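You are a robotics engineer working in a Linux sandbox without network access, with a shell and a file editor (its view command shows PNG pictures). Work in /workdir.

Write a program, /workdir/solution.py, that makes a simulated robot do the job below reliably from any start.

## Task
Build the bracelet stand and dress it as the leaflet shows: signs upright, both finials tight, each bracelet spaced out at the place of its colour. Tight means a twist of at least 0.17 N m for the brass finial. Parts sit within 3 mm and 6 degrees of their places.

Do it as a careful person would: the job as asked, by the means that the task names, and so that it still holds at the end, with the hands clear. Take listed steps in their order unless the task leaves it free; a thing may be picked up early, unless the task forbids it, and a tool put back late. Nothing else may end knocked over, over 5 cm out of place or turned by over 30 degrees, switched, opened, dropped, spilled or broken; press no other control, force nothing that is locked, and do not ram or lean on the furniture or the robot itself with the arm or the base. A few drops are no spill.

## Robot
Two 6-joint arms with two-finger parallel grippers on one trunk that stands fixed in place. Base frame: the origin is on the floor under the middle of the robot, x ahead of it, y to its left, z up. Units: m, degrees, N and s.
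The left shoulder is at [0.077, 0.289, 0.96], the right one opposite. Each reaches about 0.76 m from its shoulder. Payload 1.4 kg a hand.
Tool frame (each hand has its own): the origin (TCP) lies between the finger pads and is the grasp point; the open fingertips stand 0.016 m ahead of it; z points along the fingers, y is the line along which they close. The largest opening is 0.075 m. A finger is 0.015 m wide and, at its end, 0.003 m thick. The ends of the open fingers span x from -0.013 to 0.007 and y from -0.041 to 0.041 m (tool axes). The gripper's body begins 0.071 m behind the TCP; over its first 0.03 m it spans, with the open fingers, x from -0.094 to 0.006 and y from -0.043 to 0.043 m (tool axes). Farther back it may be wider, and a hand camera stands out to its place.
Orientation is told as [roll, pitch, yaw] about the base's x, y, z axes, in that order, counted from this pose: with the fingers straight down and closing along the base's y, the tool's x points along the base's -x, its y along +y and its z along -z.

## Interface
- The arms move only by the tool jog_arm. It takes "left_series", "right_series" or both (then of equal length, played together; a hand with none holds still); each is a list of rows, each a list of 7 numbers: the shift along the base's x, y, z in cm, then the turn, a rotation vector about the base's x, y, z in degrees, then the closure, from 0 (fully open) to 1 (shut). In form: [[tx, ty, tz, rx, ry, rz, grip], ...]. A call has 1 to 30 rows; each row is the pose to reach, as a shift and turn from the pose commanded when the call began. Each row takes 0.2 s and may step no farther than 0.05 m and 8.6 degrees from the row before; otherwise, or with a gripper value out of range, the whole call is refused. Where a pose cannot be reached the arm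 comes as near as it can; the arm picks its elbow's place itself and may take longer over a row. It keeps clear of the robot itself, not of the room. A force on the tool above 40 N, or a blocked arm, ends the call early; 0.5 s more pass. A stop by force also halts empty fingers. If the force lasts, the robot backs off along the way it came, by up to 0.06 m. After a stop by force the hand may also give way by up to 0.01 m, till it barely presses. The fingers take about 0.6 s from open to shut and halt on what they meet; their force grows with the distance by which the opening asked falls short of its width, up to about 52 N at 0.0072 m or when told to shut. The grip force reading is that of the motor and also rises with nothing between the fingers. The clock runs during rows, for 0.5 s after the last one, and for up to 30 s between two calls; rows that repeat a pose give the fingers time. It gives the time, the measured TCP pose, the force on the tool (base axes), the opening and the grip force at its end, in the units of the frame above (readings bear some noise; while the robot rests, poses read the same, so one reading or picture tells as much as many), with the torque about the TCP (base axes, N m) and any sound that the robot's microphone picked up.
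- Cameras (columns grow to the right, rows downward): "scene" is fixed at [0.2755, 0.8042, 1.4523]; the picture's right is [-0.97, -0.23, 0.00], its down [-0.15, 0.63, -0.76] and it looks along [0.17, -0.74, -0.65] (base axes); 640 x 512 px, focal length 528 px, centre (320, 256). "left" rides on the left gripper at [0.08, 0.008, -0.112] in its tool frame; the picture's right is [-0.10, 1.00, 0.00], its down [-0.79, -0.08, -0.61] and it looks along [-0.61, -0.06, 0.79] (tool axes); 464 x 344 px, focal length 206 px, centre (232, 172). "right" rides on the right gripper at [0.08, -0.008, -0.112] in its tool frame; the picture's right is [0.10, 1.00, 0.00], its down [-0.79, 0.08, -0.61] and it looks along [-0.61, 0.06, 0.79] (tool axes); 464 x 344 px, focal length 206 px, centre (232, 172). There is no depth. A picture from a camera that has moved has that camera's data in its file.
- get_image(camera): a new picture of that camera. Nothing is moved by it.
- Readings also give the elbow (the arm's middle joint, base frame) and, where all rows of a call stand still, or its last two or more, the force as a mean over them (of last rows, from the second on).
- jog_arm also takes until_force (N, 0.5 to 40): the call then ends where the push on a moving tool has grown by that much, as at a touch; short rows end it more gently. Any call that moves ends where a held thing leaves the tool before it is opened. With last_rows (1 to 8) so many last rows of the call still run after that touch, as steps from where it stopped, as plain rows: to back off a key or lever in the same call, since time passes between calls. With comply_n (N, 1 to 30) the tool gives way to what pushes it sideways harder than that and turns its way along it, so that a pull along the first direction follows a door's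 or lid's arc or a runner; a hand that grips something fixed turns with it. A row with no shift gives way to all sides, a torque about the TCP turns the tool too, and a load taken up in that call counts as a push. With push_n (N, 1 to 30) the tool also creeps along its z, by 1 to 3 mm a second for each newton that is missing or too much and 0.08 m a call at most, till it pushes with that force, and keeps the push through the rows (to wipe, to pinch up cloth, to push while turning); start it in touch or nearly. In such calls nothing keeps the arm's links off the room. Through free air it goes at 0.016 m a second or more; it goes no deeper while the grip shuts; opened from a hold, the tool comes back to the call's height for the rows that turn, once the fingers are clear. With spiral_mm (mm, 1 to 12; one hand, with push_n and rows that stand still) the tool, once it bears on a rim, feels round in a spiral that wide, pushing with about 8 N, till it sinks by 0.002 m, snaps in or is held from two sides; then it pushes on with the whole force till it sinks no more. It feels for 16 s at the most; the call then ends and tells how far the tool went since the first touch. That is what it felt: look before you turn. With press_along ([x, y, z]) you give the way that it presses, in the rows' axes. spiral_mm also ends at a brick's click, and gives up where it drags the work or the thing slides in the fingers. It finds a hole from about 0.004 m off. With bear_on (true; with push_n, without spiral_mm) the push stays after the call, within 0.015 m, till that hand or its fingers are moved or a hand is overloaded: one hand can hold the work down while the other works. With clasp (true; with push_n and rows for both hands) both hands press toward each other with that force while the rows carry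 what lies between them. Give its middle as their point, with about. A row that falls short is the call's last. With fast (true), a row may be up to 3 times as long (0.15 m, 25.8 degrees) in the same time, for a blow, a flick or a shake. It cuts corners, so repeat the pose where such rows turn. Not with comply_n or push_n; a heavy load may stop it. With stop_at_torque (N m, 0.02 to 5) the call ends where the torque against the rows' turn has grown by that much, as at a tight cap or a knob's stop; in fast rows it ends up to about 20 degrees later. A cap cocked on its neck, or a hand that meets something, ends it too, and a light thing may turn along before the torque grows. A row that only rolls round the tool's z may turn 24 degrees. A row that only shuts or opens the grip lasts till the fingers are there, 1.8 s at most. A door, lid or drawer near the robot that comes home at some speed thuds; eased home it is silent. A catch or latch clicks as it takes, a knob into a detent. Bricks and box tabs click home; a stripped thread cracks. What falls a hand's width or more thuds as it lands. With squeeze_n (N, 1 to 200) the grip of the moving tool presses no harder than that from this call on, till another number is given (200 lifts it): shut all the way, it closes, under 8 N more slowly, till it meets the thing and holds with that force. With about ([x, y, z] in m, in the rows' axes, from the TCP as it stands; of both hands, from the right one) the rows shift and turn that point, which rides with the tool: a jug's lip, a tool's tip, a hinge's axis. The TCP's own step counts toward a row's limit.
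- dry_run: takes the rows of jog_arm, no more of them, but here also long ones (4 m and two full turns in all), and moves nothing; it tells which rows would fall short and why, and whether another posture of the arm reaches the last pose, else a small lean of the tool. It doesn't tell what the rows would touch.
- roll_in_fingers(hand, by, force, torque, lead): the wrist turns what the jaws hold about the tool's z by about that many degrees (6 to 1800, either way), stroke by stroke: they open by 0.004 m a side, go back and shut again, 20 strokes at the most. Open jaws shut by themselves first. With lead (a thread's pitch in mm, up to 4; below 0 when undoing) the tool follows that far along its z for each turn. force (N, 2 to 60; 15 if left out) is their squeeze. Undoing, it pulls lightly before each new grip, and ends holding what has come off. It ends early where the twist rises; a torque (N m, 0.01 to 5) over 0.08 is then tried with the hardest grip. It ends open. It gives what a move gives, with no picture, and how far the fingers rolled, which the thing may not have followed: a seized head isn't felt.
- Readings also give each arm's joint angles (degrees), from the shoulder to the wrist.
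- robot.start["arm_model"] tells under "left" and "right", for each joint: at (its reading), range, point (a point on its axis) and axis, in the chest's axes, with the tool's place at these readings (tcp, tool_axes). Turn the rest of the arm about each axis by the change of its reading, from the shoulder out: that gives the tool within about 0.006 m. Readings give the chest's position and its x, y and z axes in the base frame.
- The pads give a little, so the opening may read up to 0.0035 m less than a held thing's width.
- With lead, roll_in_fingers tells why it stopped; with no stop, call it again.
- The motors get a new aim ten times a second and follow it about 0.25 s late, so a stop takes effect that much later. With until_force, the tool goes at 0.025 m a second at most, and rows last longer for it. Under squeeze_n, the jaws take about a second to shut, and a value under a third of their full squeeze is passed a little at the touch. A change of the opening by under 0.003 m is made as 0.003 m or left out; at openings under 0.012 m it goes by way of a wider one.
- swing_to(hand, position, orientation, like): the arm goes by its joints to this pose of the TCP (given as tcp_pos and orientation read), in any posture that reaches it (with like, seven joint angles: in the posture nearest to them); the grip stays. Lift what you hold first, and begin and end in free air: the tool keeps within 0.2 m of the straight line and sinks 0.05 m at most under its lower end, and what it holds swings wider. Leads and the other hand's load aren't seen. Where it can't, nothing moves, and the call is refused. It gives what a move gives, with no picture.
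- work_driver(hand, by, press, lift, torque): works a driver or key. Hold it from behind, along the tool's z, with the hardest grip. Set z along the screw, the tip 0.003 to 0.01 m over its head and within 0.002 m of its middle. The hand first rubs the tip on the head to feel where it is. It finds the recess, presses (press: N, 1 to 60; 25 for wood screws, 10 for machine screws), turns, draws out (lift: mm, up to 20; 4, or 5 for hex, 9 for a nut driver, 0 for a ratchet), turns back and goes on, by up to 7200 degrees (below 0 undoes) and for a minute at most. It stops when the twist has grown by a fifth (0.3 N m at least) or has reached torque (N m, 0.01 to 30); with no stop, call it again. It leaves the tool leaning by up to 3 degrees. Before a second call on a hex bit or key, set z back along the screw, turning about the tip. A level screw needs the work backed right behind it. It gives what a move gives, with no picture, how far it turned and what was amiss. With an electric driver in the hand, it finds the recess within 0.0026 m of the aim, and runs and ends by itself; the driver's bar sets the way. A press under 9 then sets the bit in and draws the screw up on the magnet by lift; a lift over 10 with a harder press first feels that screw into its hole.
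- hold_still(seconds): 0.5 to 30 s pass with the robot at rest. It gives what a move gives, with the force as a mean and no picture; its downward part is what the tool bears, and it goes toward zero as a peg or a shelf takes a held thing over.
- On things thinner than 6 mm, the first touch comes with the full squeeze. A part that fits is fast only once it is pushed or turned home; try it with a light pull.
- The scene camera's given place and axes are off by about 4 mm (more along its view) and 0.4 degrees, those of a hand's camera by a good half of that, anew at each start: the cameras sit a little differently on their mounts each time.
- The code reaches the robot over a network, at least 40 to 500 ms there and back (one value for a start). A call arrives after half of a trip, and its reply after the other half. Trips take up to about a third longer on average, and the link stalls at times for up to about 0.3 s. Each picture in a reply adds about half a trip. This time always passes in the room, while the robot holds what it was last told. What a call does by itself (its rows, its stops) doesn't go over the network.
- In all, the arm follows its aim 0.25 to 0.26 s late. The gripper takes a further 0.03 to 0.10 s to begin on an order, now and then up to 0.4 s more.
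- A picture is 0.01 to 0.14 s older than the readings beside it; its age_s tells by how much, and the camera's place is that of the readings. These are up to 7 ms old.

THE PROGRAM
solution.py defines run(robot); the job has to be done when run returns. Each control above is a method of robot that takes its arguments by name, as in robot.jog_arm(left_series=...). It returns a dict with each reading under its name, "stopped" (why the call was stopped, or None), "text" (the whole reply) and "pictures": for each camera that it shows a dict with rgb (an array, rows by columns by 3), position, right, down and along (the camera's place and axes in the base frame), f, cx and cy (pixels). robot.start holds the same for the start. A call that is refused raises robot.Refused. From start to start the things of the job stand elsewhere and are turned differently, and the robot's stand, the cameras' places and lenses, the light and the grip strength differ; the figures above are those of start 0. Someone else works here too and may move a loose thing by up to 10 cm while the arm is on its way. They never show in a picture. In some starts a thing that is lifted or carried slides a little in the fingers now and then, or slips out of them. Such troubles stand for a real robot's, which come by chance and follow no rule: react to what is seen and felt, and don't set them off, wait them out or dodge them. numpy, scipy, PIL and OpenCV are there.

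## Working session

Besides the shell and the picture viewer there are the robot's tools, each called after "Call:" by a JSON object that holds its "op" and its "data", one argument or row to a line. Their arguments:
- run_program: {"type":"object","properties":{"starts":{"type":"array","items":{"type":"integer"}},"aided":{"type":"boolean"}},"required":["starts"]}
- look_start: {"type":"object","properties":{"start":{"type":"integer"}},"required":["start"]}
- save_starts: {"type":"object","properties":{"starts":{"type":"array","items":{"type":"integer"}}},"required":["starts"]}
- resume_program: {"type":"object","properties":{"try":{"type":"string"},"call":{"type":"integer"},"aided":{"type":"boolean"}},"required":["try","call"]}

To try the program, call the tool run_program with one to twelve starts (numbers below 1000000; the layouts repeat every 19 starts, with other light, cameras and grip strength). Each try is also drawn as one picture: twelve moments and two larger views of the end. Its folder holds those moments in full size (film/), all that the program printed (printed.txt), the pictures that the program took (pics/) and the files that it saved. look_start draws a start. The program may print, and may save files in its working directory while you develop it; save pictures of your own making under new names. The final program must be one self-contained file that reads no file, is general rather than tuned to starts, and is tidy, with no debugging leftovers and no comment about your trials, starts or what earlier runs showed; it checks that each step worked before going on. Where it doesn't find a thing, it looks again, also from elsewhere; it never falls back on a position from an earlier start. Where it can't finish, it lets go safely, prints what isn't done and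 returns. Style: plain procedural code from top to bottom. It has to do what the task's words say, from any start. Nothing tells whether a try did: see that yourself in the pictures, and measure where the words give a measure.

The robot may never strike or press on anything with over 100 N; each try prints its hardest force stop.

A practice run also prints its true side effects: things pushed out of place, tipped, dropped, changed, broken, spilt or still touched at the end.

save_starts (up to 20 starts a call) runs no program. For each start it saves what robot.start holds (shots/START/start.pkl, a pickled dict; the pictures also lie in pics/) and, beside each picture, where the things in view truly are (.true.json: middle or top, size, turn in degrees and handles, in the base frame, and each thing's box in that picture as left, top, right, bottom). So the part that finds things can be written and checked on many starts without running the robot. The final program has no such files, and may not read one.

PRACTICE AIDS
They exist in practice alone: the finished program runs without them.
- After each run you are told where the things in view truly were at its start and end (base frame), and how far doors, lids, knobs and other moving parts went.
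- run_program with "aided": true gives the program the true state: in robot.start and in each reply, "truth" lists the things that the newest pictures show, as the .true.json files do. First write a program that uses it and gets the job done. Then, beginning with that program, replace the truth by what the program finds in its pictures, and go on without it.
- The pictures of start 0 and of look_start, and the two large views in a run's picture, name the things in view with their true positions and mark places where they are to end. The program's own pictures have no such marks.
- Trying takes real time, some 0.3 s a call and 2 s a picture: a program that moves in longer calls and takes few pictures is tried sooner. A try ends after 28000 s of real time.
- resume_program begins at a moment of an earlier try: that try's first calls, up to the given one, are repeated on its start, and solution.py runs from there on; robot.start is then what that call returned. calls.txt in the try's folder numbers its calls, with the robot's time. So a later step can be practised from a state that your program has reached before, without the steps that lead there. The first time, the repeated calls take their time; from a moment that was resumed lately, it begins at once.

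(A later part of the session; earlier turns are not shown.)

```bash
cd /workdir/dev; cat src/p3_vision.py
```

```text
# ---------------------------------------------------------------- pictures

def colour_tables():
    """For each colour bin: how much likelier each material is than the background, and which dye it shows."""
    bins = np.stack(np.meshgrid(*[low + (np.arange(n) + 0.5) * step for low, step, n in COLOUR_BINS], indexing="ij"), -1)
    bins, model = bins.reshape(-1, 1, 3), np.array(list(MATERIALS.values()))
    spread = np.sqrt(model[:, 3:] ** 2 + (np.array([0.015, 0.02, 0]) * (0.7 - np.minimum(bins[..., 2:], 0))) ** 2)
    likely = np.exp(-0.5 * (((bins - model[:, :3]) / spread) ** 2).sum(-1)) / spread.prod(-1) + 1
    verdicts = np.clip(np.log(2 * likely / (likely.mean(1) + likely[:, 0])[:, None]) / 1.5, -1, 1)
    walnut, oak, paper, laced = [verdicts[:, MATERIAL[name]] for name in ("walnut", "oak", "paper", "laced")]
    tints, rays = bins[:, 0, :2] - LACE, np.array(list(HUES.values())) - LACE
    dyes = (unit(tints) @ unit(rays).T > 0.95) & ((np.linalg.norm(tints, axis=1) > 0.3) & (np.maximum(walnut, oak) < 0.3))[:, None]
    laced[:] = np.max([2 * dyes.any(1) - 1, laced, 0.5 * paper], 0)
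    return verdicts.astype(np.float32), dyes


LACE = (0.12, -0.17)
HUES = {"teal": (-1.0, 0.08), "blue": (-0.4, 0.6), "purple": (0.43, 0.55), "red": (0.85, -0.02),
        "orange": (0.75, -0.52), "yellow": (0.22, -1.1), "green": (-0.6, -0.6)}
COLOUR_BINS = [(-1.0, 0.025, 104), (-1.5, 0.03, 84), (-3.0, 0.25, 14)]
COLOUR_TABLE, DYE_TABLE = colour_tables()


def project(picture, X):
    return X[..., :2] / np.maximum(X[..., 2:], 1e-3) * picture["f"] + picture["centre"]


def in_sight(picture, X, pixels):
    """Whether points fall on a part of the picture that the gripper leaves free, and their places in it."""
    rows, columns = picture["free"].shape
    u = np.clip(pixels[..., 0] + 0.5, 0, columns - 1).astype(np.int32)
    v = np.clip(pixels[..., 1] + 0.5, 0, rows - 1).astype(np.int32)
    place = v * columns + u
    return picture["free"].ravel()[place] & (X[..., 2] > 0.02), place


def gripper_pieces(width):
    """Corners of convex pieces (tool frame) that cover the fingers and the gripper's body."""
    tip = np.array([[5, 0, 15], [-10, 0, 15], [5, 3, 15], [5, 8, -12], [-26, 0, -8], [5, 0, -30]]) / 1000
    root = np.array([[5, 8, -12], [5, 24, -50], [5, 0, -60], [5, 14, -70], [-26, 0, -8], [-48, 0, -29], [-92, 0, -48]]) / 1000
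    body = np.array([[x, y, z] for x, z in ((7, -64), (7, -95), (-94, -50), (-94, -95)) for y in (-44, 44)]) / 1000
    return [(piece + [0, width / 2, 0]) * [1, side, 1] for piece in (tip, root) for side in (-1, 1)] + [body]


def develop(shot, hand, mount, width, way):
    """A picture made ready for fitting: colour bins, edge directions and the part that the gripper leaves free."""
    seen_from = pose(Rotation.from_matrix(np.array([shot["right"], shot["down"], shot["along"]]).T).as_matrix(), shot["position"])
    smooth = cv2.GaussianBlur(shot["rgb"].astype(np.float32), (0, 0), 0.6)
    picture = {"hand": hand, "q": inverse(hand, seen_from @ inv(CAMERA_MOUNT[hand])), "way": way, "width": width,
               "smooth": np.round(smooth).astype(np.uint8), "f": shot["f"], "centre": np.array([shot["cx"], shot["cy"]]) - 0.5}
    free = np.zeros(smooth.shape[:2], np.uint8)
    free[3:-3, 3:-3] = 1
    for piece in gripper_pieces(width):
        outline = cv2.convexHull(np.round(project(picture, put(inv(mount), piece))).astype(np.int32))
        cv2.fillPoly(free, [outline], 0)
        cv2.polylines(free, [outline], True, 0, 5)
    picture["free"] = free > 0
    shade = np.log(smooth + 12)
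    du, dv = cv2.Sobel(shade, cv2.CV_32F, 1, 0) / 8, cv2.Sobel(shade, cv2.CV_32F, 0, 1) / 8
    uu, vv, uv = [cv2.GaussianBlur(product.sum(-1), (0, 0), 1.3) for product in (du * du, dv * dv, du * dv)]
    picture["grain"] = np.float16(np.stack([uu - vv, 2 * uv], -1) / (uu + vv + 0.004)[..., None]).reshape(-1, 2)
    return picture


def tints_of(picture, places=slice(None)):
    """Log red/green, log blue/green and log brightness of pixels."""
    shade = np.log(picture["smooth"].reshape(-1, 3)[places] + np.float32(12))
    return shade @ np.float32([[1, 0, 1 / 3], [-1, -1, 1 / 3], [0, 1, 1 / 3]])


def table_pixels(picture, eye):
    """Tints of the pixels that look at the stretch of table in front of the robot."""
    x, y = np.meshgrid(np.arange(0.3, 0.72, 0.01), np.arange(-0.5, 0.6, 0.01))
    X = put(inv(eye), np.stack([x.ravel(), y.ravel(), np.full(x.size, TABLE_Z)], -1))
    seen, place = in_sight(picture, X, project(picture, X))
    return tints_of(picture, place[seen])


def balance(picture, eye, cast):
    """Refer the colours to those of the table top, and bin them."""
    tints = table_pixels(picture, eye)
    tints = tints[np.abs(tints[:, :2] - cast[:2]).max(1) < 0.06]
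    level = np.percentile(tints[:, 2], 75) if len(tints) > 150 else cast[2]
    tints = (tints_of(picture) - np.float32([cast[0], cast[1], level])).T
    index = [np.clip((tint - low) / step, 0, n - 1).astype(int) for tint, (low, step, n) in zip(tints, COLOUR_BINS)]
    picture["bins"] = np.ravel_multi_index(index, [n for _, _, n in COLOUR_BINS]).astype(np.int32)


# ---------------------------------------------------------------- fitting shapes to pictures

def first_hit(eye, ways, frames, halves):
    """How far along each way from the eye it meets each box, in lengths of that way."""
    back = inv(frames)
    start, ways = put(back, [eye]), ways @ np.swapaxes(back[:, :3, :3], 1, 2) + 1e-12
    a, b = (-halves[:, None] - start) / ways, (halves[:, None] - start) / ways
    enter, leave = np.minimum(a, b).max(-1), np.maximum(a, b).min(-1)
    return np.where((enter < leave) & (enter > 0), enter, np.inf)


def view_of(picture, eye, covers=()):
    """A picture with its camera's pose, and the depth at which known things (kind, pose) cover it."""
    view = {"picture": picture, "eye": eye, "depth": np.full(picture["free"].size, 9, np.float16)}
    for kind, T in covers:
        cover(view, kind, T)
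    return view


def cover(view, kind, T):
    picture = view["picture"]
    depth = view["depth"].reshape(picture["free"].shape)
    for frame, half in zip(inv(view["eye"]) @ T @ SHAPES[kind]["frames"], SHAPES[kind]["cores"] + 0.001):
        corners = put(frame, CORNERS * half)
        pixels = np.clip(project(picture, corners), 0, depth.shape[::-1])
        (u0, v0), (u1, v1) = pixels.min(0).astype(int), np.ceil(pixels.max(0)).astype(int)
        if corners[:, 2].max() > 0 and u1 > u0 and v1 > v0:
            flat = (np.stack(np.meshgrid(np.arange(u0, u1, 2), np.arange(v0, v1, 2)), -1) + 0.5 - picture["centre"]) / picture["f"]
            hits = first_hit(np.zeros(3), np.insert(flat.reshape(-1, 2), 2, 1, 1), frame[None], half[None]).reshape(flat.shape[:2])
            depth[v0:v1, u0:u1] = np.minimum(depth[v0:v1, u0:u1], hits.repeat(2, 0).repeat(2, 1)[:v1 - v0, :u1 - u0])


def edges_in_view(view, T, edges):
    """Pixels and normals of edge samples at poses T in the camera, and which are outlines or creases in sight."""
    picture = view["picture"]
    X, turn = put(T, edges[:, :3]), np.swapaxes(T[..., :3, :3], -1, -2)
    eye = inv(T)[..., None, :3, 3]
    sight = unit(edges[:, :3] - eye)
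    a, b = (sight * edges[:, 6:9]).sum(-1), (sight * edges[:, 9:12]).sum(-1)
    pixels, along = project(picture, X), edges[:, 3:6] @ turn
    normal = unit((along[..., :2] * X[..., 2:] - X[..., :2] * along[..., 2:])[..., ::-1] * [1, -1])
    seen, place = in_sight(picture, X, pixels)
    seen &= view["depth"][place] > X[..., 2] - 0.004
    outline = seen & np.where(edges[:, 12] > 0, a * b < 0, (np.minimum(a, b) < -0.1) & ((a * b < 0) | (a == b)))
    crease = seen & ~outline & (edges[:, 12] == 0) & (np.maximum(a, b) < 0)
    return pixels, normal, place, outline, crease


def likeness(kind, poses, views, samples=120):
    """How well a shape at each pose fits the colours and edges of the views (-1 to 1), and how much of it is seen."""
    skin, edges = SHAPES[kind]["skin"][:samples], SHAPES[kind]["edges"][:2 * samples]
    sums = np.zeros((4, len(poses)))
    for view in views:
        picture, cameras = view["picture"], inv(view["eye"]) @ poses
        ahead = np.nonzero(cameras[:, 2, 3] > 0.3 * np.linalg.norm(cameras[:, :3, 3], axis=1))[0]
        for some in np.array_split(ahead, len(ahead) // 1000 + 1):
            T = cameras[some]
            X = put(T, skin[:, :3])
            seen, place = in_sight(picture, X, project(picture, X))
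            facing = -(unit(X) * (skin[:, 3:6] @ np.swapaxes(T[:, :3, :3], 1, 2))).sum(-1)
            near = 1 / np.maximum(np.linalg.norm(T[:, :3, 3], axis=1), 0.3) ** 2
            weight = seen * np.maximum(facing, 0) * (view["depth"][place] > X[..., 2] - 0.004)
            sums[0, some] += near * (weight * COLOUR_TABLE[picture["bins"][place], skin[:, 6].astype(int)]).sum(1)
            sums[1, some] += near * weight.sum(1)
            _, normal, place, outline, _ = edges_in_view(view, T, edges)
            grain = picture["grain"][place]
            agree = grain[..., 0] * (normal[..., 0] ** 2 - normal[..., 1] ** 2) + grain[..., 1] * 2 * normal.prod(-1)
            sums[2, some] += near * (outline * agree).sum(1)
            sums[3, some] += near * outline.sum(1)
    doubt = 0.25 * len(skin)
    return sums[0] / (sums[1] + doubt), sums[2] / (sums[3] + doubt)


def trace(view, kind, T, reach):
    """Look across each visible edge sample for the nearest clear edge in the picture."""
    picture, form = view["picture"], SHAPES[kind]
    edges = form["edges"]
    pixels, normal, _, outline, crease = edges_in_view(view, inv(view["eye"]) @ T, edges)
    seen = np.nonzero(outline | crease & (reach < 4))[0]
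    eye = (inv(T) @ view["eye"])[:3, 3]
    seen = seen[(first_hit(eye, edges[seen, :3] - eye, form["frames"], form["cores"]) > 0.995).all(0)]
    if not len(seen):
        return None
    pixels, normal, steps = pixels[seen], normal[seen], np.arange(-reach - 1, reach + 1.01, 0.5)
    profile = np.float32(0)
    for aside in (-1.2, 0, 1.2):
        where = (pixels[:, None] + normal[:, None] * steps[:, None] + aside * normal[:, None, ::-1] * [1, -1]).astype(np.float32)
        profile = profile + cv2.remap(picture["smooth"], where[..., 0], where[..., 1], cv2.INTER_LINEAR, borderMode=cv2.BORDER_REPLICATE) / 3
    slope = np.linalg.norm(profile[:, 2:] - profile[:, :-2], axis=-1)
    before, peak, after, steps = slope[:, :-2], slope[:, 1:-1], slope[:, 2:], steps[2:-2]
    strength = peak / (profile[:, 2:-2].mean(-1) + 25) * ((peak >= before) & (peak >= after))
    best = (np.sqrt(strength) * np.exp(-0.5 * (steps / (0.8 * reach)) ** 2)).argmax(1)
    a, b, c, strength = [array[np.arange(len(best)), best] for array in (before, peak, after, strength)]
    offset = steps[best] + 0.5 * np.clip(0.5 * (a - c) / (a - 2 * b + c - 1e-6), -0.5, 0.5)
    return {"points": edges[seen, :3], "pixels": pixels + normal * offset[:, None], "normal": normal, "which": seen,
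            "weight": np.clip((strength - 0.04) / 0.2, 0, 1) * np.where(outline[seen], 1, 0.4), "outline": outline[seen]}


def refine(kind, start, views, spread, reach=4, axes=None, guess=None):
    """Fit a shape's pose to the edges in the views. The pose may leave the start by the spread (3 mm, 3 degrees)
    in the given axes. Gives the pose, the share of outline found, its number of samples and the fit's information."""
    axes = pose(p=start[:3, 3]) if axes is None else axes
    stiffness = np.diag((np.array(spread, float) * np.repeat([0.001, np.pi / 180], 3)) ** -2.0)
    T, reaches = start if guess is None else guess, [reach * 0.62 ** k for k in range(8) if reach * 0.62 ** k > 2.2] + [2, 2]
    for reach in reaches:
        traces = [(view, trace(view, kind, T, reach)) for view in views]
        traces = [(view, found) for view, found in traces if found]
        if not traces:
            return start, 0.0, 0, np.zeros((6, 6))
        scale = max(0.35 * reach - 0.1, 0.6)
        for _ in range(3):
            information, pull, misses = np.zeros((6, 6)), np.zeros(6), []
            for view, found in traces:
                camera = inv(view["eye"]) @ axes
                local = put(inv(axes) @ T, found["points"])
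                X, normal = put(camera, local), found["normal"]
                miss = ((found["pixels"] - project(view["picture"], X)) * normal).sum(1)
                slope = np.c_[normal, -(normal * X[:, :2]).sum(1) / X[:, 2]] * view["picture"]["f"] / X[:, 2:] @ camera[:3, :3]
                J = np.c_[slope, np.cross(local, slope)]
                weight = found["weight"] / (1 + (miss / scale) ** 2) ** 2 / (2 * scale) ** 2
                information += J.T @ (J * weight[:, None])
                pull += J.T @ (weight * miss)
                misses.append(((np.abs(miss) < 1) & (found["weight"] > 0.1))[found["outline"]])
            off = inv(axes) @ T @ inv(start) @ axes
            step = np.linalg.solve(information + stiffness, pull - stiffness @ np.r_[off[:3, 3], np.radians(turn_of(off))])
            T = axes @ pose(rot(np.degrees(step[3:])), step[:3]) @ inv(axes) @ T
    hits = np.concatenate(misses)
    return T, hits.sum() / (len(hits) + 3), len(hits), information


# ---------------------------------------------------------------- finding things on the table

CELL = 0.004
SHARES_ROOM = [{"bracelet", "tray"}, {"short post", "tall post", "holder"}, {"cream sign", "black sign", "red sign", "rack"}]
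TABLE = np.array([[0.1, -0.8], [1.0, 0.8]])


def on_table(points, margin):
    return ((points[..., :2] >= TABLE[0] + margin) & (points[..., :2] <= TABLE[1] - margin)).all(-1)


def chart(views, low, high):
    """A grid over part of the table, for which the views' verdicts on each material are gathered height by height."""
    return {"views": views, "low": np.array(low), "size": np.ceil((np.array(high) - low) / CELL).astype(int), "layers": {}}


def layer(grid, level):
    if level not in grid["layers"]:
        x, y = np.meshgrid(*[grid["low"][k] + CELL * np.arange(grid["size"][k]) for k in (0, 1)], indexing="ij")
        points = np.stack([x.ravel(), y.ravel(), np.full(x.size, TABLE_Z + 2 * CELL * level)], -1)
        total, weights = np.zeros((x.size, len(MATERIALS)), np.float32), np.full(x.size, 1, np.float32)
        for view in grid["views"]:
            X = put(inv(view["eye"]), points)
            seen, place = in_sight(view["picture"], X, project(view["picture"], X))
            seen = np.nonzero(seen & (view["depth"][place] > X[:, 2] - 0.01))[0]
            weight = (np.maximum((X[seen] ** 2).sum(1), 0.09) ** -1.5).astype(np.float32) / 3
            total[seen] += weight[:, None] * COLOUR_TABLE[view["picture"]["bins"][place[seen]]]
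            weights[seen] += weight
        grid["layers"][level] = (total / weights[:, None]).T.reshape(-1, *x.shape).copy()
    return grid["layers"][level]


def yaws_for(kind, rest):
    period = RESTS[kind][rest][1]
    return spaced(period / 2, np.clip(0.35 / SHAPES[kind]["radius"], 5, 15))


def hunches(kind, rest, grid, count):
    """The poses on the grid, lying in one way, whose colours fit best."""
    resting, skin = RESTS[kind][rest][0], SHAPES[kind]["skin"]
    best, best_yaw = np.full(grid["size"], -1.0), np.zeros(grid["size"])
    for yaw in yaws_for(kind, rest):
        T = spin(z=yaw) @ resting
        shown = skin[skin[:, 3:6] @ T[:3, :3].T @ [-0.5, 0, 0.85] > 0.2][:48]
        score = np.zeros(grid["size"], np.float32)
        for (x, y, z), material in zip(put(T, shown[:, :3]) / CELL, shown[:, 6].astype(int)):
            score += np.roll(layer(grid, round(z / 2))[material], (-round(x), -round(y)), (0, 1)) / len(shown)
        best_yaw[score > best], best = yaw, np.maximum(best, score)
    cells = np.argwhere((best >= cv2.dilate(best, np.ones((3, 3)))) & (best > -0.3))
    cells = cells[np.argsort(-best[tuple(cells.T)])]
    cells = cells[on_table(grid["low"] + CELL * cells, 0.0)][:count]
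    places = np.c_[grid["low"] + CELL * cells, np.full(len(cells), TABLE_Z)]
    return pose(rot(best_yaw[tuple(cells.T)][:, None] * AXES[2]), places) @ resting


def scatter(T, spread, count, axes=None):
    """Poses strewn about a pose by the spread (3 mm, 3 degrees) in the given axes; the first is the pose itself."""
    steps = np.random.default_rng(1).normal(size=(count, 6)) * spread * (np.arange(count) > 0)[:, None]
    axes = pose(p=T[:3, 3]) if axes is None else axes
    return axes @ nudge(steps) @ inv(axes) @ T


def best_views(views, T, count=5):
    """The views that show a place from nearest and with least in the way."""
    merits = []
    for view in views:
        X = put(inv(view["eye"]), T[:3, 3] + CORNERS * 0.02)
        seen, place = in_sight(view["picture"], X, project(view["picture"], X))
        merits.append((seen & (view["depth"][place] > X[:, 2] - 0.03)).mean() / np.linalg.norm(X[0]) ** 2)
    return [views[k] for k in np.argsort(merits)[::-1][:count] if merits[k] > 0]


def settle_on(kind, T, views, spread):
    """Search about a pose, then fit the edges. Gives the pose and its merit."""
    for part in (1, 0.4):
        poses = scatter(T, part * np.array(spread), 120)
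        T = poses[np.argmax(sum(likeness(kind, poses, views, 60)))]
    T, found, _, _ = refine(kind, T, views, np.maximum(spread, 0.3), 3)
    colour, edge = likeness(kind, T[None], views, 200)
    return T, float(found + colour[0] + 2 * edge[0]) / 4


def closeness(kind, T, views):
    """How closely clear edges and the right colours lie where a thing at this pose would show them (up to 1)."""
    marks = [np.zeros(3)]
    for view in views:
        if found := trace(view, kind, T, 2):
            miss = ((found["pixels"] - project(view["picture"], put(inv(view["eye"]) @ T, found["points"]))) * found["normal"]).sum(1)
            marks.append((np.sqrt(found["weight"]) * np.exp(-(miss / 0.7) ** 2))[found["outline"]])
    return float(0.75 * np.concatenate(marks).mean() + 0.25 * likeness(kind, T[None], views, 200)[0][0])


def track(kind, start, views, spread, axes=None):
    """Fit a thing that is seen from near by: where it should be, unless a pose about there fits clearly better."""
    poses = scatter(start, spread, 400, axes)
    guesses = [start, start, *poses[np.argsort(-sum(likeness(kind, poses, views, 60)))[:3]]]
    fits = [refine(kind, start, views, spread, reach, axes, guess)[0] for guess, reach in zip(guesses, (3, 8, 5, 5, 5))]
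    merits = np.array([closeness(kind, T, views) for T in fits])
    best = np.argmax(merits + [0.08, 0, 0, 0, 0])
    return fits[best], merits[best]


def is_vacant(kind, poses, without=()):
    """Whether a thing could be at each pose, given those that are known."""
    mates = [other for group in SHARES_ROOM if kind in group for other in group - {kind}]
    skip = [name for name, thing in THINGS.items() if thing["kind"] in mates or thing["state"] in ("held", "guessed") or name in without]
    centres = np.array([thing["pose"][:3, 3] for name, thing in THINGS.items() if name not in skip])
    apart = np.linalg.norm(poses[..., None, :3, 3] - centres, axis=-1).min(-1)
    return (thing_room(kind, poses, ["table", *skip]) > -0.005) & (apart > min(0.02, SHAPES[kind]["radius"]) * (1 + 4 * (kind == "tray")))


def try_poses(kind, rest, poses, scores, views, tries):
    """Fit the most promising of these poses. Gives (merit, rest, pose) for each."""
    radius, found, taken = SHAPES[kind]["radius"], [], []
    slack, turn = max(4, 40 * radius), np.clip(0.25 / radius, 2.5, 10)
    spread = [slack, slack, 2 if rest == "upright" and kind != "tray" else 0, 0, 0, turn]
    poses = poses[np.argsort(-scores)[:200]]
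    for T in poses[is_vacant(kind, poses)]:
        if len(taken) < tries and all(gap(T, other)[0] > 0.0045 * slack for other in taken):
            taken.append(T)
            T, merit = settle_on(kind, T, best_views(views, T), spread)
            found.append((merit, rest, T))
    return found


def find(kind, views, rests, tries=6):
    """Likely poses of a kind of thing anywhere on the table."""
    grid, found = chart(views, TABLE[0] - 0.05, TABLE[1]), []
    for rest in rests:
        poses = hunches(kind, rest, grid, 200)
        found += try_poses(kind, rest, poses, sum(likeness(kind, poses, views, 60)), views, tries)
    return found


def search(kind, views, rests, centre, reach):
    """The same near one place, by trying every pose there."""
    steps, found = spaced(reach, max(0.005, 0.06 * SHAPES[kind]["radius"])), []
    places = np.array([[centre[0] + x, centre[1] + y, TABLE_Z] for x in steps for y in steps if np.hypot(x, y) <= reach])
    near = best_views(views, pose(p=centre), 4)
    for rest in rests:
        poses = np.vstack([moved(spin(z=yaw) @ RESTS[kind][rest][0], places) for yaw in yaws_for(kind, rest)])
        found += try_poses(kind, rest, poses, sum(likeness(kind, poses, near, 30)), views, 3)
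    return found


def hues_of(T, views):
    """For a bracelet, the share of its outside that shows each colour; white is the lack of any."""
    skin, dyes = SHAPES["bracelet"]["skin"], [np.zeros((20, len(HUES)))]
    skin = skin[skin[:, 6] == MATERIAL["laced"]]
    for view in best_views(views, T, 8):
        camera = inv(view["eye"]) @ T
        X = put(camera, skin[:, :3])
        seen, place = in_sight(view["picture"], X, project(view["picture"], X))
        seen &= (view["depth"][place] > X[:, 2] - 0.006) & ((unit(X) * (skin[:, 3:6] @ camera[:3, :3].T)).sum(1) < -0.2)
        dyes.append(DYE_TABLE[view["picture"]["bins"][place[seen]]])
    shares = np.sqrt(np.vstack(dyes).mean(0))
    return dict(zip([*HUES, "white"], [*shares, 0.45 - shares.max()]))


def find_table(grid):
    """Note the stretch that the table top covers."""
    bare = cv2.morphologyEx((layer(grid, 0)[MATERIAL["table"]] > 0.15).astype(np.uint8), cv2.MORPH_OPEN, np.ones((3, 3)))
    x, y = [grid["low"][k] + CELL * np.arange(grid["size"][k]) for k in (0, 1)]
    near = x[np.argmax(bare[:, np.abs(y) < 0.55].mean(1) > 0.12)]
    across = y[bare[(x > near) & (x < near + 0.4)].mean(0) > 0.3]
    TABLE[:] = [[near, across.min(initial=-0.5)], [near + 0.65, across.max(initial=0.5)]]


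def odd_spots(views):
    """Places on the table where something lies that isn't known, the oddest first."""
    grid = chart(views, TABLE[0] + 0.008, TABLE[1] - 0.02)
    odd = cv2.GaussianBlur(np.maximum(0.2 - layer(grid, 0)[MATERIAL["table"]], 0), (0, 0), 4)
    cells, spots = np.argwhere(odd > -1)[np.argsort(-odd.ravel())[:np.count_nonzero(odd > 0.1)]], []
    places = np.c_[grid["low"] + CELL * cells, np.full(len(cells), TABLE_Z + 0.02)]
    places = places[room_round(places[:, None], 0.0, ["table", "unknown"]) > 0.01] if len(cells) else places
    while len(places):
        spots.append(places[0])
        places = places[np.linalg.norm(places - places[0], axis=1) > 0.05]
    return spots
```

```bash
cd /workdir/dev; cat src/p4_calib.py src/p5_room.py src/p6_move.py
```

```text
# ---------------------------------------------------------------- where the hands truly are

# An arm's errors (degrees and mm), row by row: joint zeros, its mount's shift and turn, its camera's shift and turn,
# and the joints' backlash, flex and play. Each has a usual value and a spread.
ERROR_MEAN = np.array([[0, 0.37, 0.29, -0.3, 0, 0], [0, 0, 0, 0, -0.97, 0], [0, 0, 0, 0, 0, 0],
                       [-0.12, -0.02, 0, -0.01, -0.05, -0.05], [0, -0.04, -0.05, -0.18, 0, 0], [0, 0, 0, -0.14, -0.19, 0]])
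ERROR_SPREAD = np.array([[0.6, 0.6, 0.6, 2.5, 2, 3], [8, 5, 2.5, 0.3, 0.35, 0], [0.4, 0.4, 0.4, 0.3, 0.3, 0.3],
                         [0.07] * 6, [0, 0.03, 0.03, 0.2, 0.2, 0], [0, 0, 0, 0.15, 0.15, 0]])
ARMS = {hand: {"errors": ERROR_MEAN, "mount": CAMERA_MOUNT[hand]} for hand in SIDE}


def joint_error(hand, q, way, errors):
    zeros, _, _, backlash, flex, play = errors
    torque = weight_torque(hand, q)
    return zeros + backlash * way + flex * torque + play * np.tanh(10 * torque)


def mount_error(hand, errors):
    return pose(p=shoulder(hand)) @ nudge(errors[1]) @ pose(p=-shoulder(hand))


def true_tool(hand, q, way=0.0, errors=None):
    """The pose of the tool at these joint readings, after the joints last moved this way."""
    errors = ARMS[hand]["errors"] if errors is None else errors
    return mount_error(hand, errors) @ forward(hand, q + joint_error(hand, q, way, errors))


def joints_for(hand, T, way=0.0):
    """The joint readings at which the tool truly has this pose; NaN where there are none."""
    errors = ARMS[hand]["errors"]
    q = inverse(hand, inv(mount_error(hand, errors)) @ T)
    return q - joint_error(hand, q - errors[0], way, errors)


def camera_on(hand, errors=None):
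    errors = ARMS[hand]["errors"] if errors is None else errors
    return nudge(errors[2]) @ ARMS[hand]["mount"]


def eye_of(picture, errors=None):
    return true_tool(picture["hand"], picture["q"], picture["way"], errors) @ camera_on(picture["hand"], errors)


def fit_mount(hand, pictures):
    """Find the camera's place on the gripper from pictures of the open fingers."""
    views = [view_of({**picture, "free": np.ones_like(picture["free"])}, CAMERA_MOUNT[hand]) for picture in pictures]
    fingers = refine("fingers", np.eye(4), views, [2.5, 2.5, 2.5, 0.02, 0.02, 0.02], 10)[0]
    ARMS[hand]["mount"] = inv(fingers) @ CAMERA_MOUNT[hand]


def fit_cast(hand, pictures):
    """Find the colour that this camera gives to the table top."""
    tints = np.vstack([table_pixels(picture, eye_of(picture)) for picture in pictures])
    ARMS[hand]["cast"] = np.median(tints[tints[:, 2] > np.percentile(tints[:, 2], 45)], 0)
    for picture in pictures:
        balance(picture, eye_of(picture), ARMS[hand]["cast"])


def rough_errors(hand, pictures):
    """Search for the joint zeros at which all pictures show the base in one place. Gives that pose, or None."""
    ARMS[hand]["errors"] = ERROR_MEAN
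    fit_cast(hand, pictures)
    views = [view_of(picture, eye_of(picture)) for picture in pictures]
    poses = hunches("slab", "upright", chart(views, (0.1, -0.5), (0.85, 0.55)), 20)
    if not len(poses):
        return None
    start = poses[np.argmax(sum(likeness("slab", poses, views)))]
    random, mean, spread = np.random.default_rng(2), np.zeros(12), np.eye(12)
    for _ in range(9):
        z = random.multivariate_normal(mean, spread, 250)
        errors = np.repeat(ERROR_MEAN[:, None], len(z), 1)
        errors[0] += z[:, :6] * ERROR_SPREAD[0]
        errors[1, :, :3] += z[:, 6:9] * ERROR_SPREAD[1, :3]
        poses = start @ nudge(np.c_[25 * z[:, 9:11], np.zeros((len(z), 3)), 5 * z[:, 11]])
        score = sum(sum(likeness("slab", view["eye"] @ inv(eye_of(view["picture"], errors)) @ poses, [view], 80)) for view in views)
        best = np.argsort(0.03 * (z[:, :9] ** 2).sum(1) - score)[:30]
        mean, spread = z[best].mean(0), 0.75 * np.cov(z[best].T) + 0.25 * spread
    ARMS[hand]["errors"] = errors[:, best].mean(1)
    return poses[best[0]]


def sighting(picture, kind, T, reach):
    """The base's pose in the camera by one picture alone, or None if that isn't clear."""
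    view = view_of(picture, eye_of(picture))
    T, share, count, information = refine(kind, T, [view], [10, 10, 10, 3, 3, 3], reach, view["eye"])
    if share < 0.8 or count < 60:
        return None
    noise = np.diag(np.repeat([0.0003, np.radians(0.06)], 3) ** 2) * (1 if kind == "base" else 25)
    weight = np.linalg.cholesky(np.linalg.inv(np.linalg.inv(information + np.eye(6)) + noise)).T
    return picture["q"], picture["way"], inv(view["eye"]) @ T, weight


def fit_errors(sightings, base):
    """Fit the arms' errors and the base's pose to the sightings of each hand. Gives the pose and each one's misfit."""
    stacks = {hand: [np.array(part) for part in zip(*found)] for hand, found in sightings.items()}
    errors_in = lambda z: zip(stacks, ERROR_MEAN + ERROR_SPREAD * z[3:].reshape(-1, 6, 6))
    base_in = lambda z: base @ nudge(np.array([z[0], z[1], 0, 0, 0, z[2]]))

    def misfits(z):
        rows = []
        for hand, errors in errors_in(z):
            q, way, seen, weight = stacks[hand]
            off = seen @ inv(base_in(z)) @ true_tool(hand, q, way, errors) @ camera_on(hand, errors)
            rows.append(np.einsum("nij,nj->ni", weight, np.c_[off[:, :3, 3], np.radians(turn_of(off))]))
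        return np.vstack(rows)

    def eased(z):
        rows = misfits(z)
        return np.r_[(rows / (1 + (rows ** 2).sum(1, keepdims=True) / 25) ** 0.35).ravel(), z[3:]]

    start = [(ARMS[hand]["errors"] - ERROR_MEAN).ravel() / np.maximum(ERROR_SPREAD.ravel(), 1e-6) for hand in stacks]
    z = least_squares(eased, np.concatenate([np.zeros(3)] + start), ftol=1e-3, max_nfev=30).x
    for hand, errors in errors_in(z):
        ARMS[hand]["errors"] = errors
    return base_in(z), np.linalg.norm(misfits(z), axis=1)


def calibrate(pictures, base, rounds=(("base", 5), ("base", 3))):
    """Improve the errors of the arms that took these pictures. Gives the base's pose, or None if they don't agree on one."""
    for kind, reach in rounds:
        found = {}
        for picture in pictures:
            found.setdefault(picture["hand"], []).extend(filter(None, [sighting(picture, kind, base, reach)]))
        if min(map(len, found.values())) < 4:
            return None
        base, misfits = fit_errors(found, pose(rot([0, 0, yaw_of(base)]), np.r_[base[:2, 3], TABLE_Z + 0.028]))
    return base if np.median(misfits) < 5 else None


def first_calibration(hand, pictures):
    """The same for an arm of which nothing is known yet."""
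    base = rough_errors(hand, pictures)
    if base is None or (base := calibrate(pictures, base, (("slab", 8), ("slab", 5)))) is None:
        return None
    views = best_views([view_of(picture, eye_of(picture)) for picture in pictures], base, 8)
    fits = [settle_on("base", base @ spin(z=yaw), views, [2, 2, 0, 0, 0, 1]) for yaw in (0, 90, 180, 270)]
    return calibrate(pictures, max(fits, key=lambda fit: fit[1])[0])


# ---------------------------------------------------------------- room to move

THINGS = {"trunk": {"kind": "trunk", "pose": np.eye(4), "state": "fixed"}}
# A finger row by row: tool z, the x where it begins, and its thickness (mm).
FINGER = [(16, -9, 3), (8, -14, 4.5), (0, -19, 6), (-10, -26, 8), (-20, -37, 11), (-30, -49, 15), (-40, -69, 19), (-48, -92, 22)]
FINGER_POINTS = np.array([[x, y, z, 0] for z, low, thick in FINGER for x in np.linspace(low, 6, 3 - low // 40) for y in (0, thick)]) / 1000
BODY_BALLS = np.array([[x, y, -86, 15] for x in (-79, -56, -32, -9) for y in (-28, 0, 28)]
                      + [[x, y, z, 0] for x in (-94, 6) for y in (-43, -21, 0, 21, 43) for z in (-71, -101)]
                      + [[-44, 0, z, 34] for z in (-115, -140, -166)] + [[x, 0, -122, 10] for x in (10, 30, 50)]) / 1000


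def arm_balls(hand, q, width):
    """Centres (..., n, 3) and radii of balls that cover an arm from the elbow to the fingertips,
    and the centres of the hand's balls as the robot itself reckons them."""
    elbow, knuckle, wrist, tool = chain(hand, q + ARMS[hand]["errors"][0])
    finger = FINGER_POINTS + [0, width / 2, 0, 0]
    own = np.vstack([finger, finger * [1, -1, 1, 1], BODY_BALLS, [0.085, 0.008 * SIDE[hand], -0.119, 0.02]])
    forearm = np.stack([elbow + part * (knuckle - elbow) for part in (0, 0.25, 0.5, 0.75, 1)], -2)
    centres = np.concatenate([put(true_tool(hand, q), own[:, :3]), put(wrist, [[-0.045, 0, 0], [0, 0, -0.037]]), forearm], -2)
    return centres, np.r_[own[:, 3], 0.04, 0.04, 0.06, 0.06, 0.055, 0.05, 0.05], put(forward(hand, q), own[:, :3])


def room_round(points, radii, skip=(), close=()):
    """The least distance from each set of points (..., n, 3) to the table and the things, up to 0.04 m.
    The things named as close are meant to be come near, so their distance counts for more."""
    flat, radii = points.reshape(-1, 3), np.broadcast_to(radii, points.shape[:-1]).ravel()
    room = np.full(len(flat), 0.04)
    if "table" not in skip:
        room = np.minimum(room, (flat[:, 2] - radii - TABLE_Z) * (8 if "table" in close else 1))
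    for name, thing in THINGS.items():
        if name not in skip and thing["state"] != "held":
            frames, halves, middles = SHAPES[thing["kind"]]["solids"]
            near = np.linalg.norm(flat - thing["pose"][:3, 3], axis=1) - radii < SHAPES[thing["kind"]]["radius"] + 0.04
            if near.any():
                apart = distance_to((thing["pose"] @ frames, halves, middles), flat[near]) - radii[near]
                room[near] = np.minimum(room[near], apart * (8 if name in close else 1))
    return room.reshape(points.shape[:-1]).min(-1, initial=0.04)


def arm_room(hand, q, width, skip=(), close=()):
    """The same for an arm, which also has to keep off both shoulders and the robot's guard round its trunk."""
    centres, radii, reckoned = arm_balls(hand, q, width)
    guard = distance_to(SHAPES["guard"]["solids"], reckoned.reshape(-1, 3)).reshape(reckoned.shape[:-1]) - radii[:-7] - 0.008
    other = np.linalg.norm(centres - shoulder(OTHER[hand]), axis=-1) - radii - 0.11
    own = np.linalg.norm(centres[..., :-5, :] - shoulder(hand), axis=-1) - radii[:-5] - 0.075
    return np.min([room_round(centres, radii, skip, close), other.min(-1), own.min(-1), guard.min(-1)], 0)


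def thing_room(kind, poses, skip=(), close=()):
    """The same for a thing at these poses."""
    form = SHAPES[kind]
    return room_round(put(poses, np.vstack([form["edges"][:90, :3], form["skin"][:40, :3]])), 0.0, skip, close)


def load_room(hand, q):
    """The room round an arm as it now grips, with what it holds."""
    arm = ARMS[hand]
    room = arm_room(hand, q, max(arm["width"], FULL_OPEN * (1 - arm["grip"])))
    return np.minimum(room, thing_room(THINGS[arm["held"]]["kind"], true_tool(hand, q) @ arm["hold"])) if arm["held"] else room


def strain(q):
    """How awkward a posture is; infinite if it is out of range."""
    margin = np.minimum(q - JOINT_RANGE[:, 0], JOINT_RANGE[:, 1] - q) - [0, 0, 20, 0, 10, 0]
    cost = (np.maximum(1 - margin / 20, 0) ** 2).sum(-1) + (((q - [0, 30, 80, 40, 90, 0]) / [150, 150, 150, 200, 120, 250]) ** 2).sum(-1)
    return np.where((margin > 2.5).all(-1), cost, np.inf)


def is_free(hand, a, b, ends, wanted):
    """Whether the straight way between two postures has the wanted room, of which less is asked near the route's ends."""
    q = np.linspace(a, b, int(np.abs(b - a).max() / 1.5) + 2)
    asked = np.min([room - 0.003 + 0.002 * np.maximum(np.abs(q - end).max(1) - 3, 0) for end, room in ends], 0)
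    return all((load_room(hand, q[k::4]) > np.minimum(asked[k::4], wanted)).all() for k in range(min(4, len(q))))


def route(hand, start, goal, wanted):
    """Postures by which the arm gets from one posture to another with the wanted room; None if there are none."""
    ends = [(q, load_room(hand, q)) for q in (start, goal)]
    if is_free(hand, start, goal, ends, wanted):
        return [goal]
    random = np.random.default_rng(3)
    parts = np.clip(random.uniform(-0.4, 1.4, (600, 1)), 0, 1)
    tools = true_tool(hand, start + parts * (goal - start))
    steps = (random.normal(size=(600, 6)) * [50, 50, 60, 12, 12, 15] + [-20, 0, 80, 0, 0, 0]) * random.uniform(0.1, 1.6, (600, 1))
    exits = [moved(T, length * way) for T in true_tool(hand, np.array([start, goal])) for way in (AXES[2], -T[:3, 2]) for length in (0.03, 0.07, 0.12)]
    nodes = joints_for(hand, np.vstack([exits, pose(rot(steps[:, 3:]) @ tools[:, :3, :3], tools[:, :3, 3] + steps[:, :3] / 1000)]))
    nodes = nodes[np.isfinite(strain(nodes))]
    nodes = np.vstack([start, goal, nodes[load_room(hand, nodes) > wanted + 0.003][:150]])
    lengths = np.linalg.norm((nodes[:, None] - nodes) * [1, 1, 1, 0.6, 0.6, 0.3], axis=-1) + 8
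    tried = set()
    for _ in range(400):
        before = dijkstra(lengths, indices=1, directed=False, return_predecessors=True)[1]
        if before[0] < 0:
            break
        way = [0]
        while way[-1] != 1:
            way.append(before[way[-1]])
        for i, j in zip(way, way[1:]):
            if (i, j) not in tried and not is_free(hand, nodes[i], nodes[j], ends, wanted):
                lengths[i, j] = lengths[j, i] = np.inf
                break
            tried.add((i, j))
        else:
            return list(nodes[way[1:]])
    return None


# ---------------------------------------------------------------- moving the arms

STIFFNESS = np.array([80, 80, 80, 10, 10, 10.0])
TOOL_FLIP = np.diag([-1.0, 1, -1])


def note(reply):
    """Keep both arms' readings, and the way in which each joint last moved."""
    for hand, arm in ARMS.items():
        R = Rotation.from_euler("xyz", reply[hand + "_orientation"], degrees=True).as_matrix() @ TOOL_FLIP
        q = inverse(hand, pose(R, reply[hand + "_tcp_pos"]))
        step = q - arm.get("q", q)
        arm["way"] = np.where(np.abs(step) > 0.15, np.sign(step), arm.get("way", 0.0))
        arm["q"], arm["width"] = q, reply[hand + "_width"]


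def tool_of(hand):
    return true_tool(hand, ARMS[hand]["q"], ARMS[hand]["way"])


def swing(robot, hand, q):
    """Send the arm to a posture near by, which also makes its aim known again."""
    T, now = forward(hand, q), ARMS[hand]["q"]
    angles = Rotation.from_matrix(T[:3, :3] @ TOOL_FLIP).as_euler("xyz", degrees=True)
    note(robot.swing_to(hand=hand, position=T[:3, 3].tolist(), orientation=angles.tolist(), like=np.insert(now, 2, 0).tolist()))
    ARMS[hand]["aim"] = np.array(q)


def play(robot, hand, aims, **options):
    """Give the motors these aims one after another, with rows in between where a step is too long."""
    arm, rows = ARMS[hand], []
    aims = np.clip(aims, JOINT_RANGE[:, 0] + 0.3, JOINT_RANGE[:, 1] - 0.3)
    for a, b in zip(np.vstack([arm["aim"], aims]), aims):
        length, angle = gap(forward(hand, a), forward(hand, b))
        rows += list(np.linspace(a, b, int(max(length / 0.04, angle / 7, np.abs(b - a).max() / 8)) + 2)[1:])
    for part in np.array_split(rows, (len(rows) + 29) // 30):
        start, tools = forward(hand, arm["aim"]), forward(hand, part)
        series = np.c_[100 * (tools[:, :3, 3] - start[:3, 3]), turn_of(tools @ inv(start)), np.full(len(part), arm["grip"])]
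        reply = robot.jog_arm(**{hand + "_series": series.tolist()}, **options)
        note(reply)
        arm["aim"] = part[-1]
        if trouble := reply["stopped"] or [reply[key] for key in reply if "out of reach" in key]:
            swing(robot, hand, arm["q"])
            raise RuntimeError(f"the {hand} arm was stopped: {trouble}")
    return reply


def lead(hand, q, way):
    """How far beyond a posture the aim has to lie for joints that move this way to get there against friction."""
    torque = weight_torque(hand, q)
    band = [0.51, 0.56, 0.95, 0.66, 0.8, 0.82] + np.abs(torque) * [0, 0.1, 0, 0.39, 0, 0]
    return way * band + [0, 0.17, -0.12, 0.12, 0, 0] + torque * [0, 0.06, 0, 0.27, 1.8, 0]


def bearing(hand, q, wrench, point):
    """How far beyond a posture the aim has to lie for the arm to bear with this force and torque on a point in the room."""
    force, lever = wrench[:3], point - true_tool(hand, q)[:3, 3]
    return np.degrees(jacobian(hand, q).T @ np.r_[force, wrench[3:] + np.cross(lever, force)] / STIFFNESS)


def follow(robot, hand, postures, extra=0.0):
    """Lead the joints through these postures, one a row, and let them rest at the last."""
    path, way, ways = np.vstack([ARMS[hand]["q"], postures]), np.zeros(6), []
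    for k in range(1, len(path)):
        ahead = path[min(k + 1, len(path) - 1)] - path[k - 1]
        way = np.where(np.abs(ahead) > 0.06, np.sign(ahead), way)
        ways.append(way)
    aims = path[1:] + lead(hand, path[1:], np.array(ways)) + extra
    return play(robot, hand, np.vstack([aims, aims[-1], aims[-1], aims[-1] - lead(hand, path[-1], way) + lead(hand, path[-1], 0)]))


def eased(length, angle, pace):
    """Fractions of a way, one a row, that start and end gently."""
    t = np.linspace(0, 1, int(max(length / pace, angle / (180 * pace))) + 4)[1:]
    return 6 * t ** 2 - 8 * t ** 3 + 3 * t ** 4


def glide(robot, hand, goal, pace=0.012):
    """Move the tool in a straight line to a pose."""
    start = tool_of(hand)
    way = np.sign(joints_for(hand, goal) - ARMS[hand]["q"])
    postures = joints_for(hand, blend(start, goal, eased(*gap(start, goal), pace)), way)
    if not np.isfinite(postures).all():
        raise RuntimeError(f"out of the {hand} arm's reach")
    follow(robot, hand, postures)


def travel(robot, hand, goal):
    """Move the arm to a posture by a free way; the narrower the way, the slower."""
    start = ARMS[hand]["q"]
    for wanted in (0.025, 0.012, 0.005):
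        if corners := route(hand, start, goal, wanted):
            legs = [a + eased(np.abs(b - a).max() / 180, 0, 0.007 + 0.6 * wanted)[:, None] * (b - a) for a, b in zip([start] + corners, corners)]
            return follow(robot, hand, np.vstack(legs))
    raise RuntimeError(f"no free way for the {hand} arm")


def grip(robot, hand, opening, squeeze=200):
    """Set the fingers to an opening; at 0 they close on what is between them."""
    ARMS[hand]["grip"] = float(np.clip(1 - opening / FULL_OPEN, 0, 1))
    play(robot, hand, [ARMS[hand]["aim"]] * 3, squeeze_n=squeeze)


def snap(robot, hand):
    """Take a picture with a hand's camera."""
    arm = ARMS[hand]
    picture = develop(robot.get_image(camera=hand)["pictures"][hand], hand, arm["mount"], arm["width"], arm["way"])
    if "cast" in arm:
        balance(picture, eye_of(picture), arm["cast"])
    return picture
```

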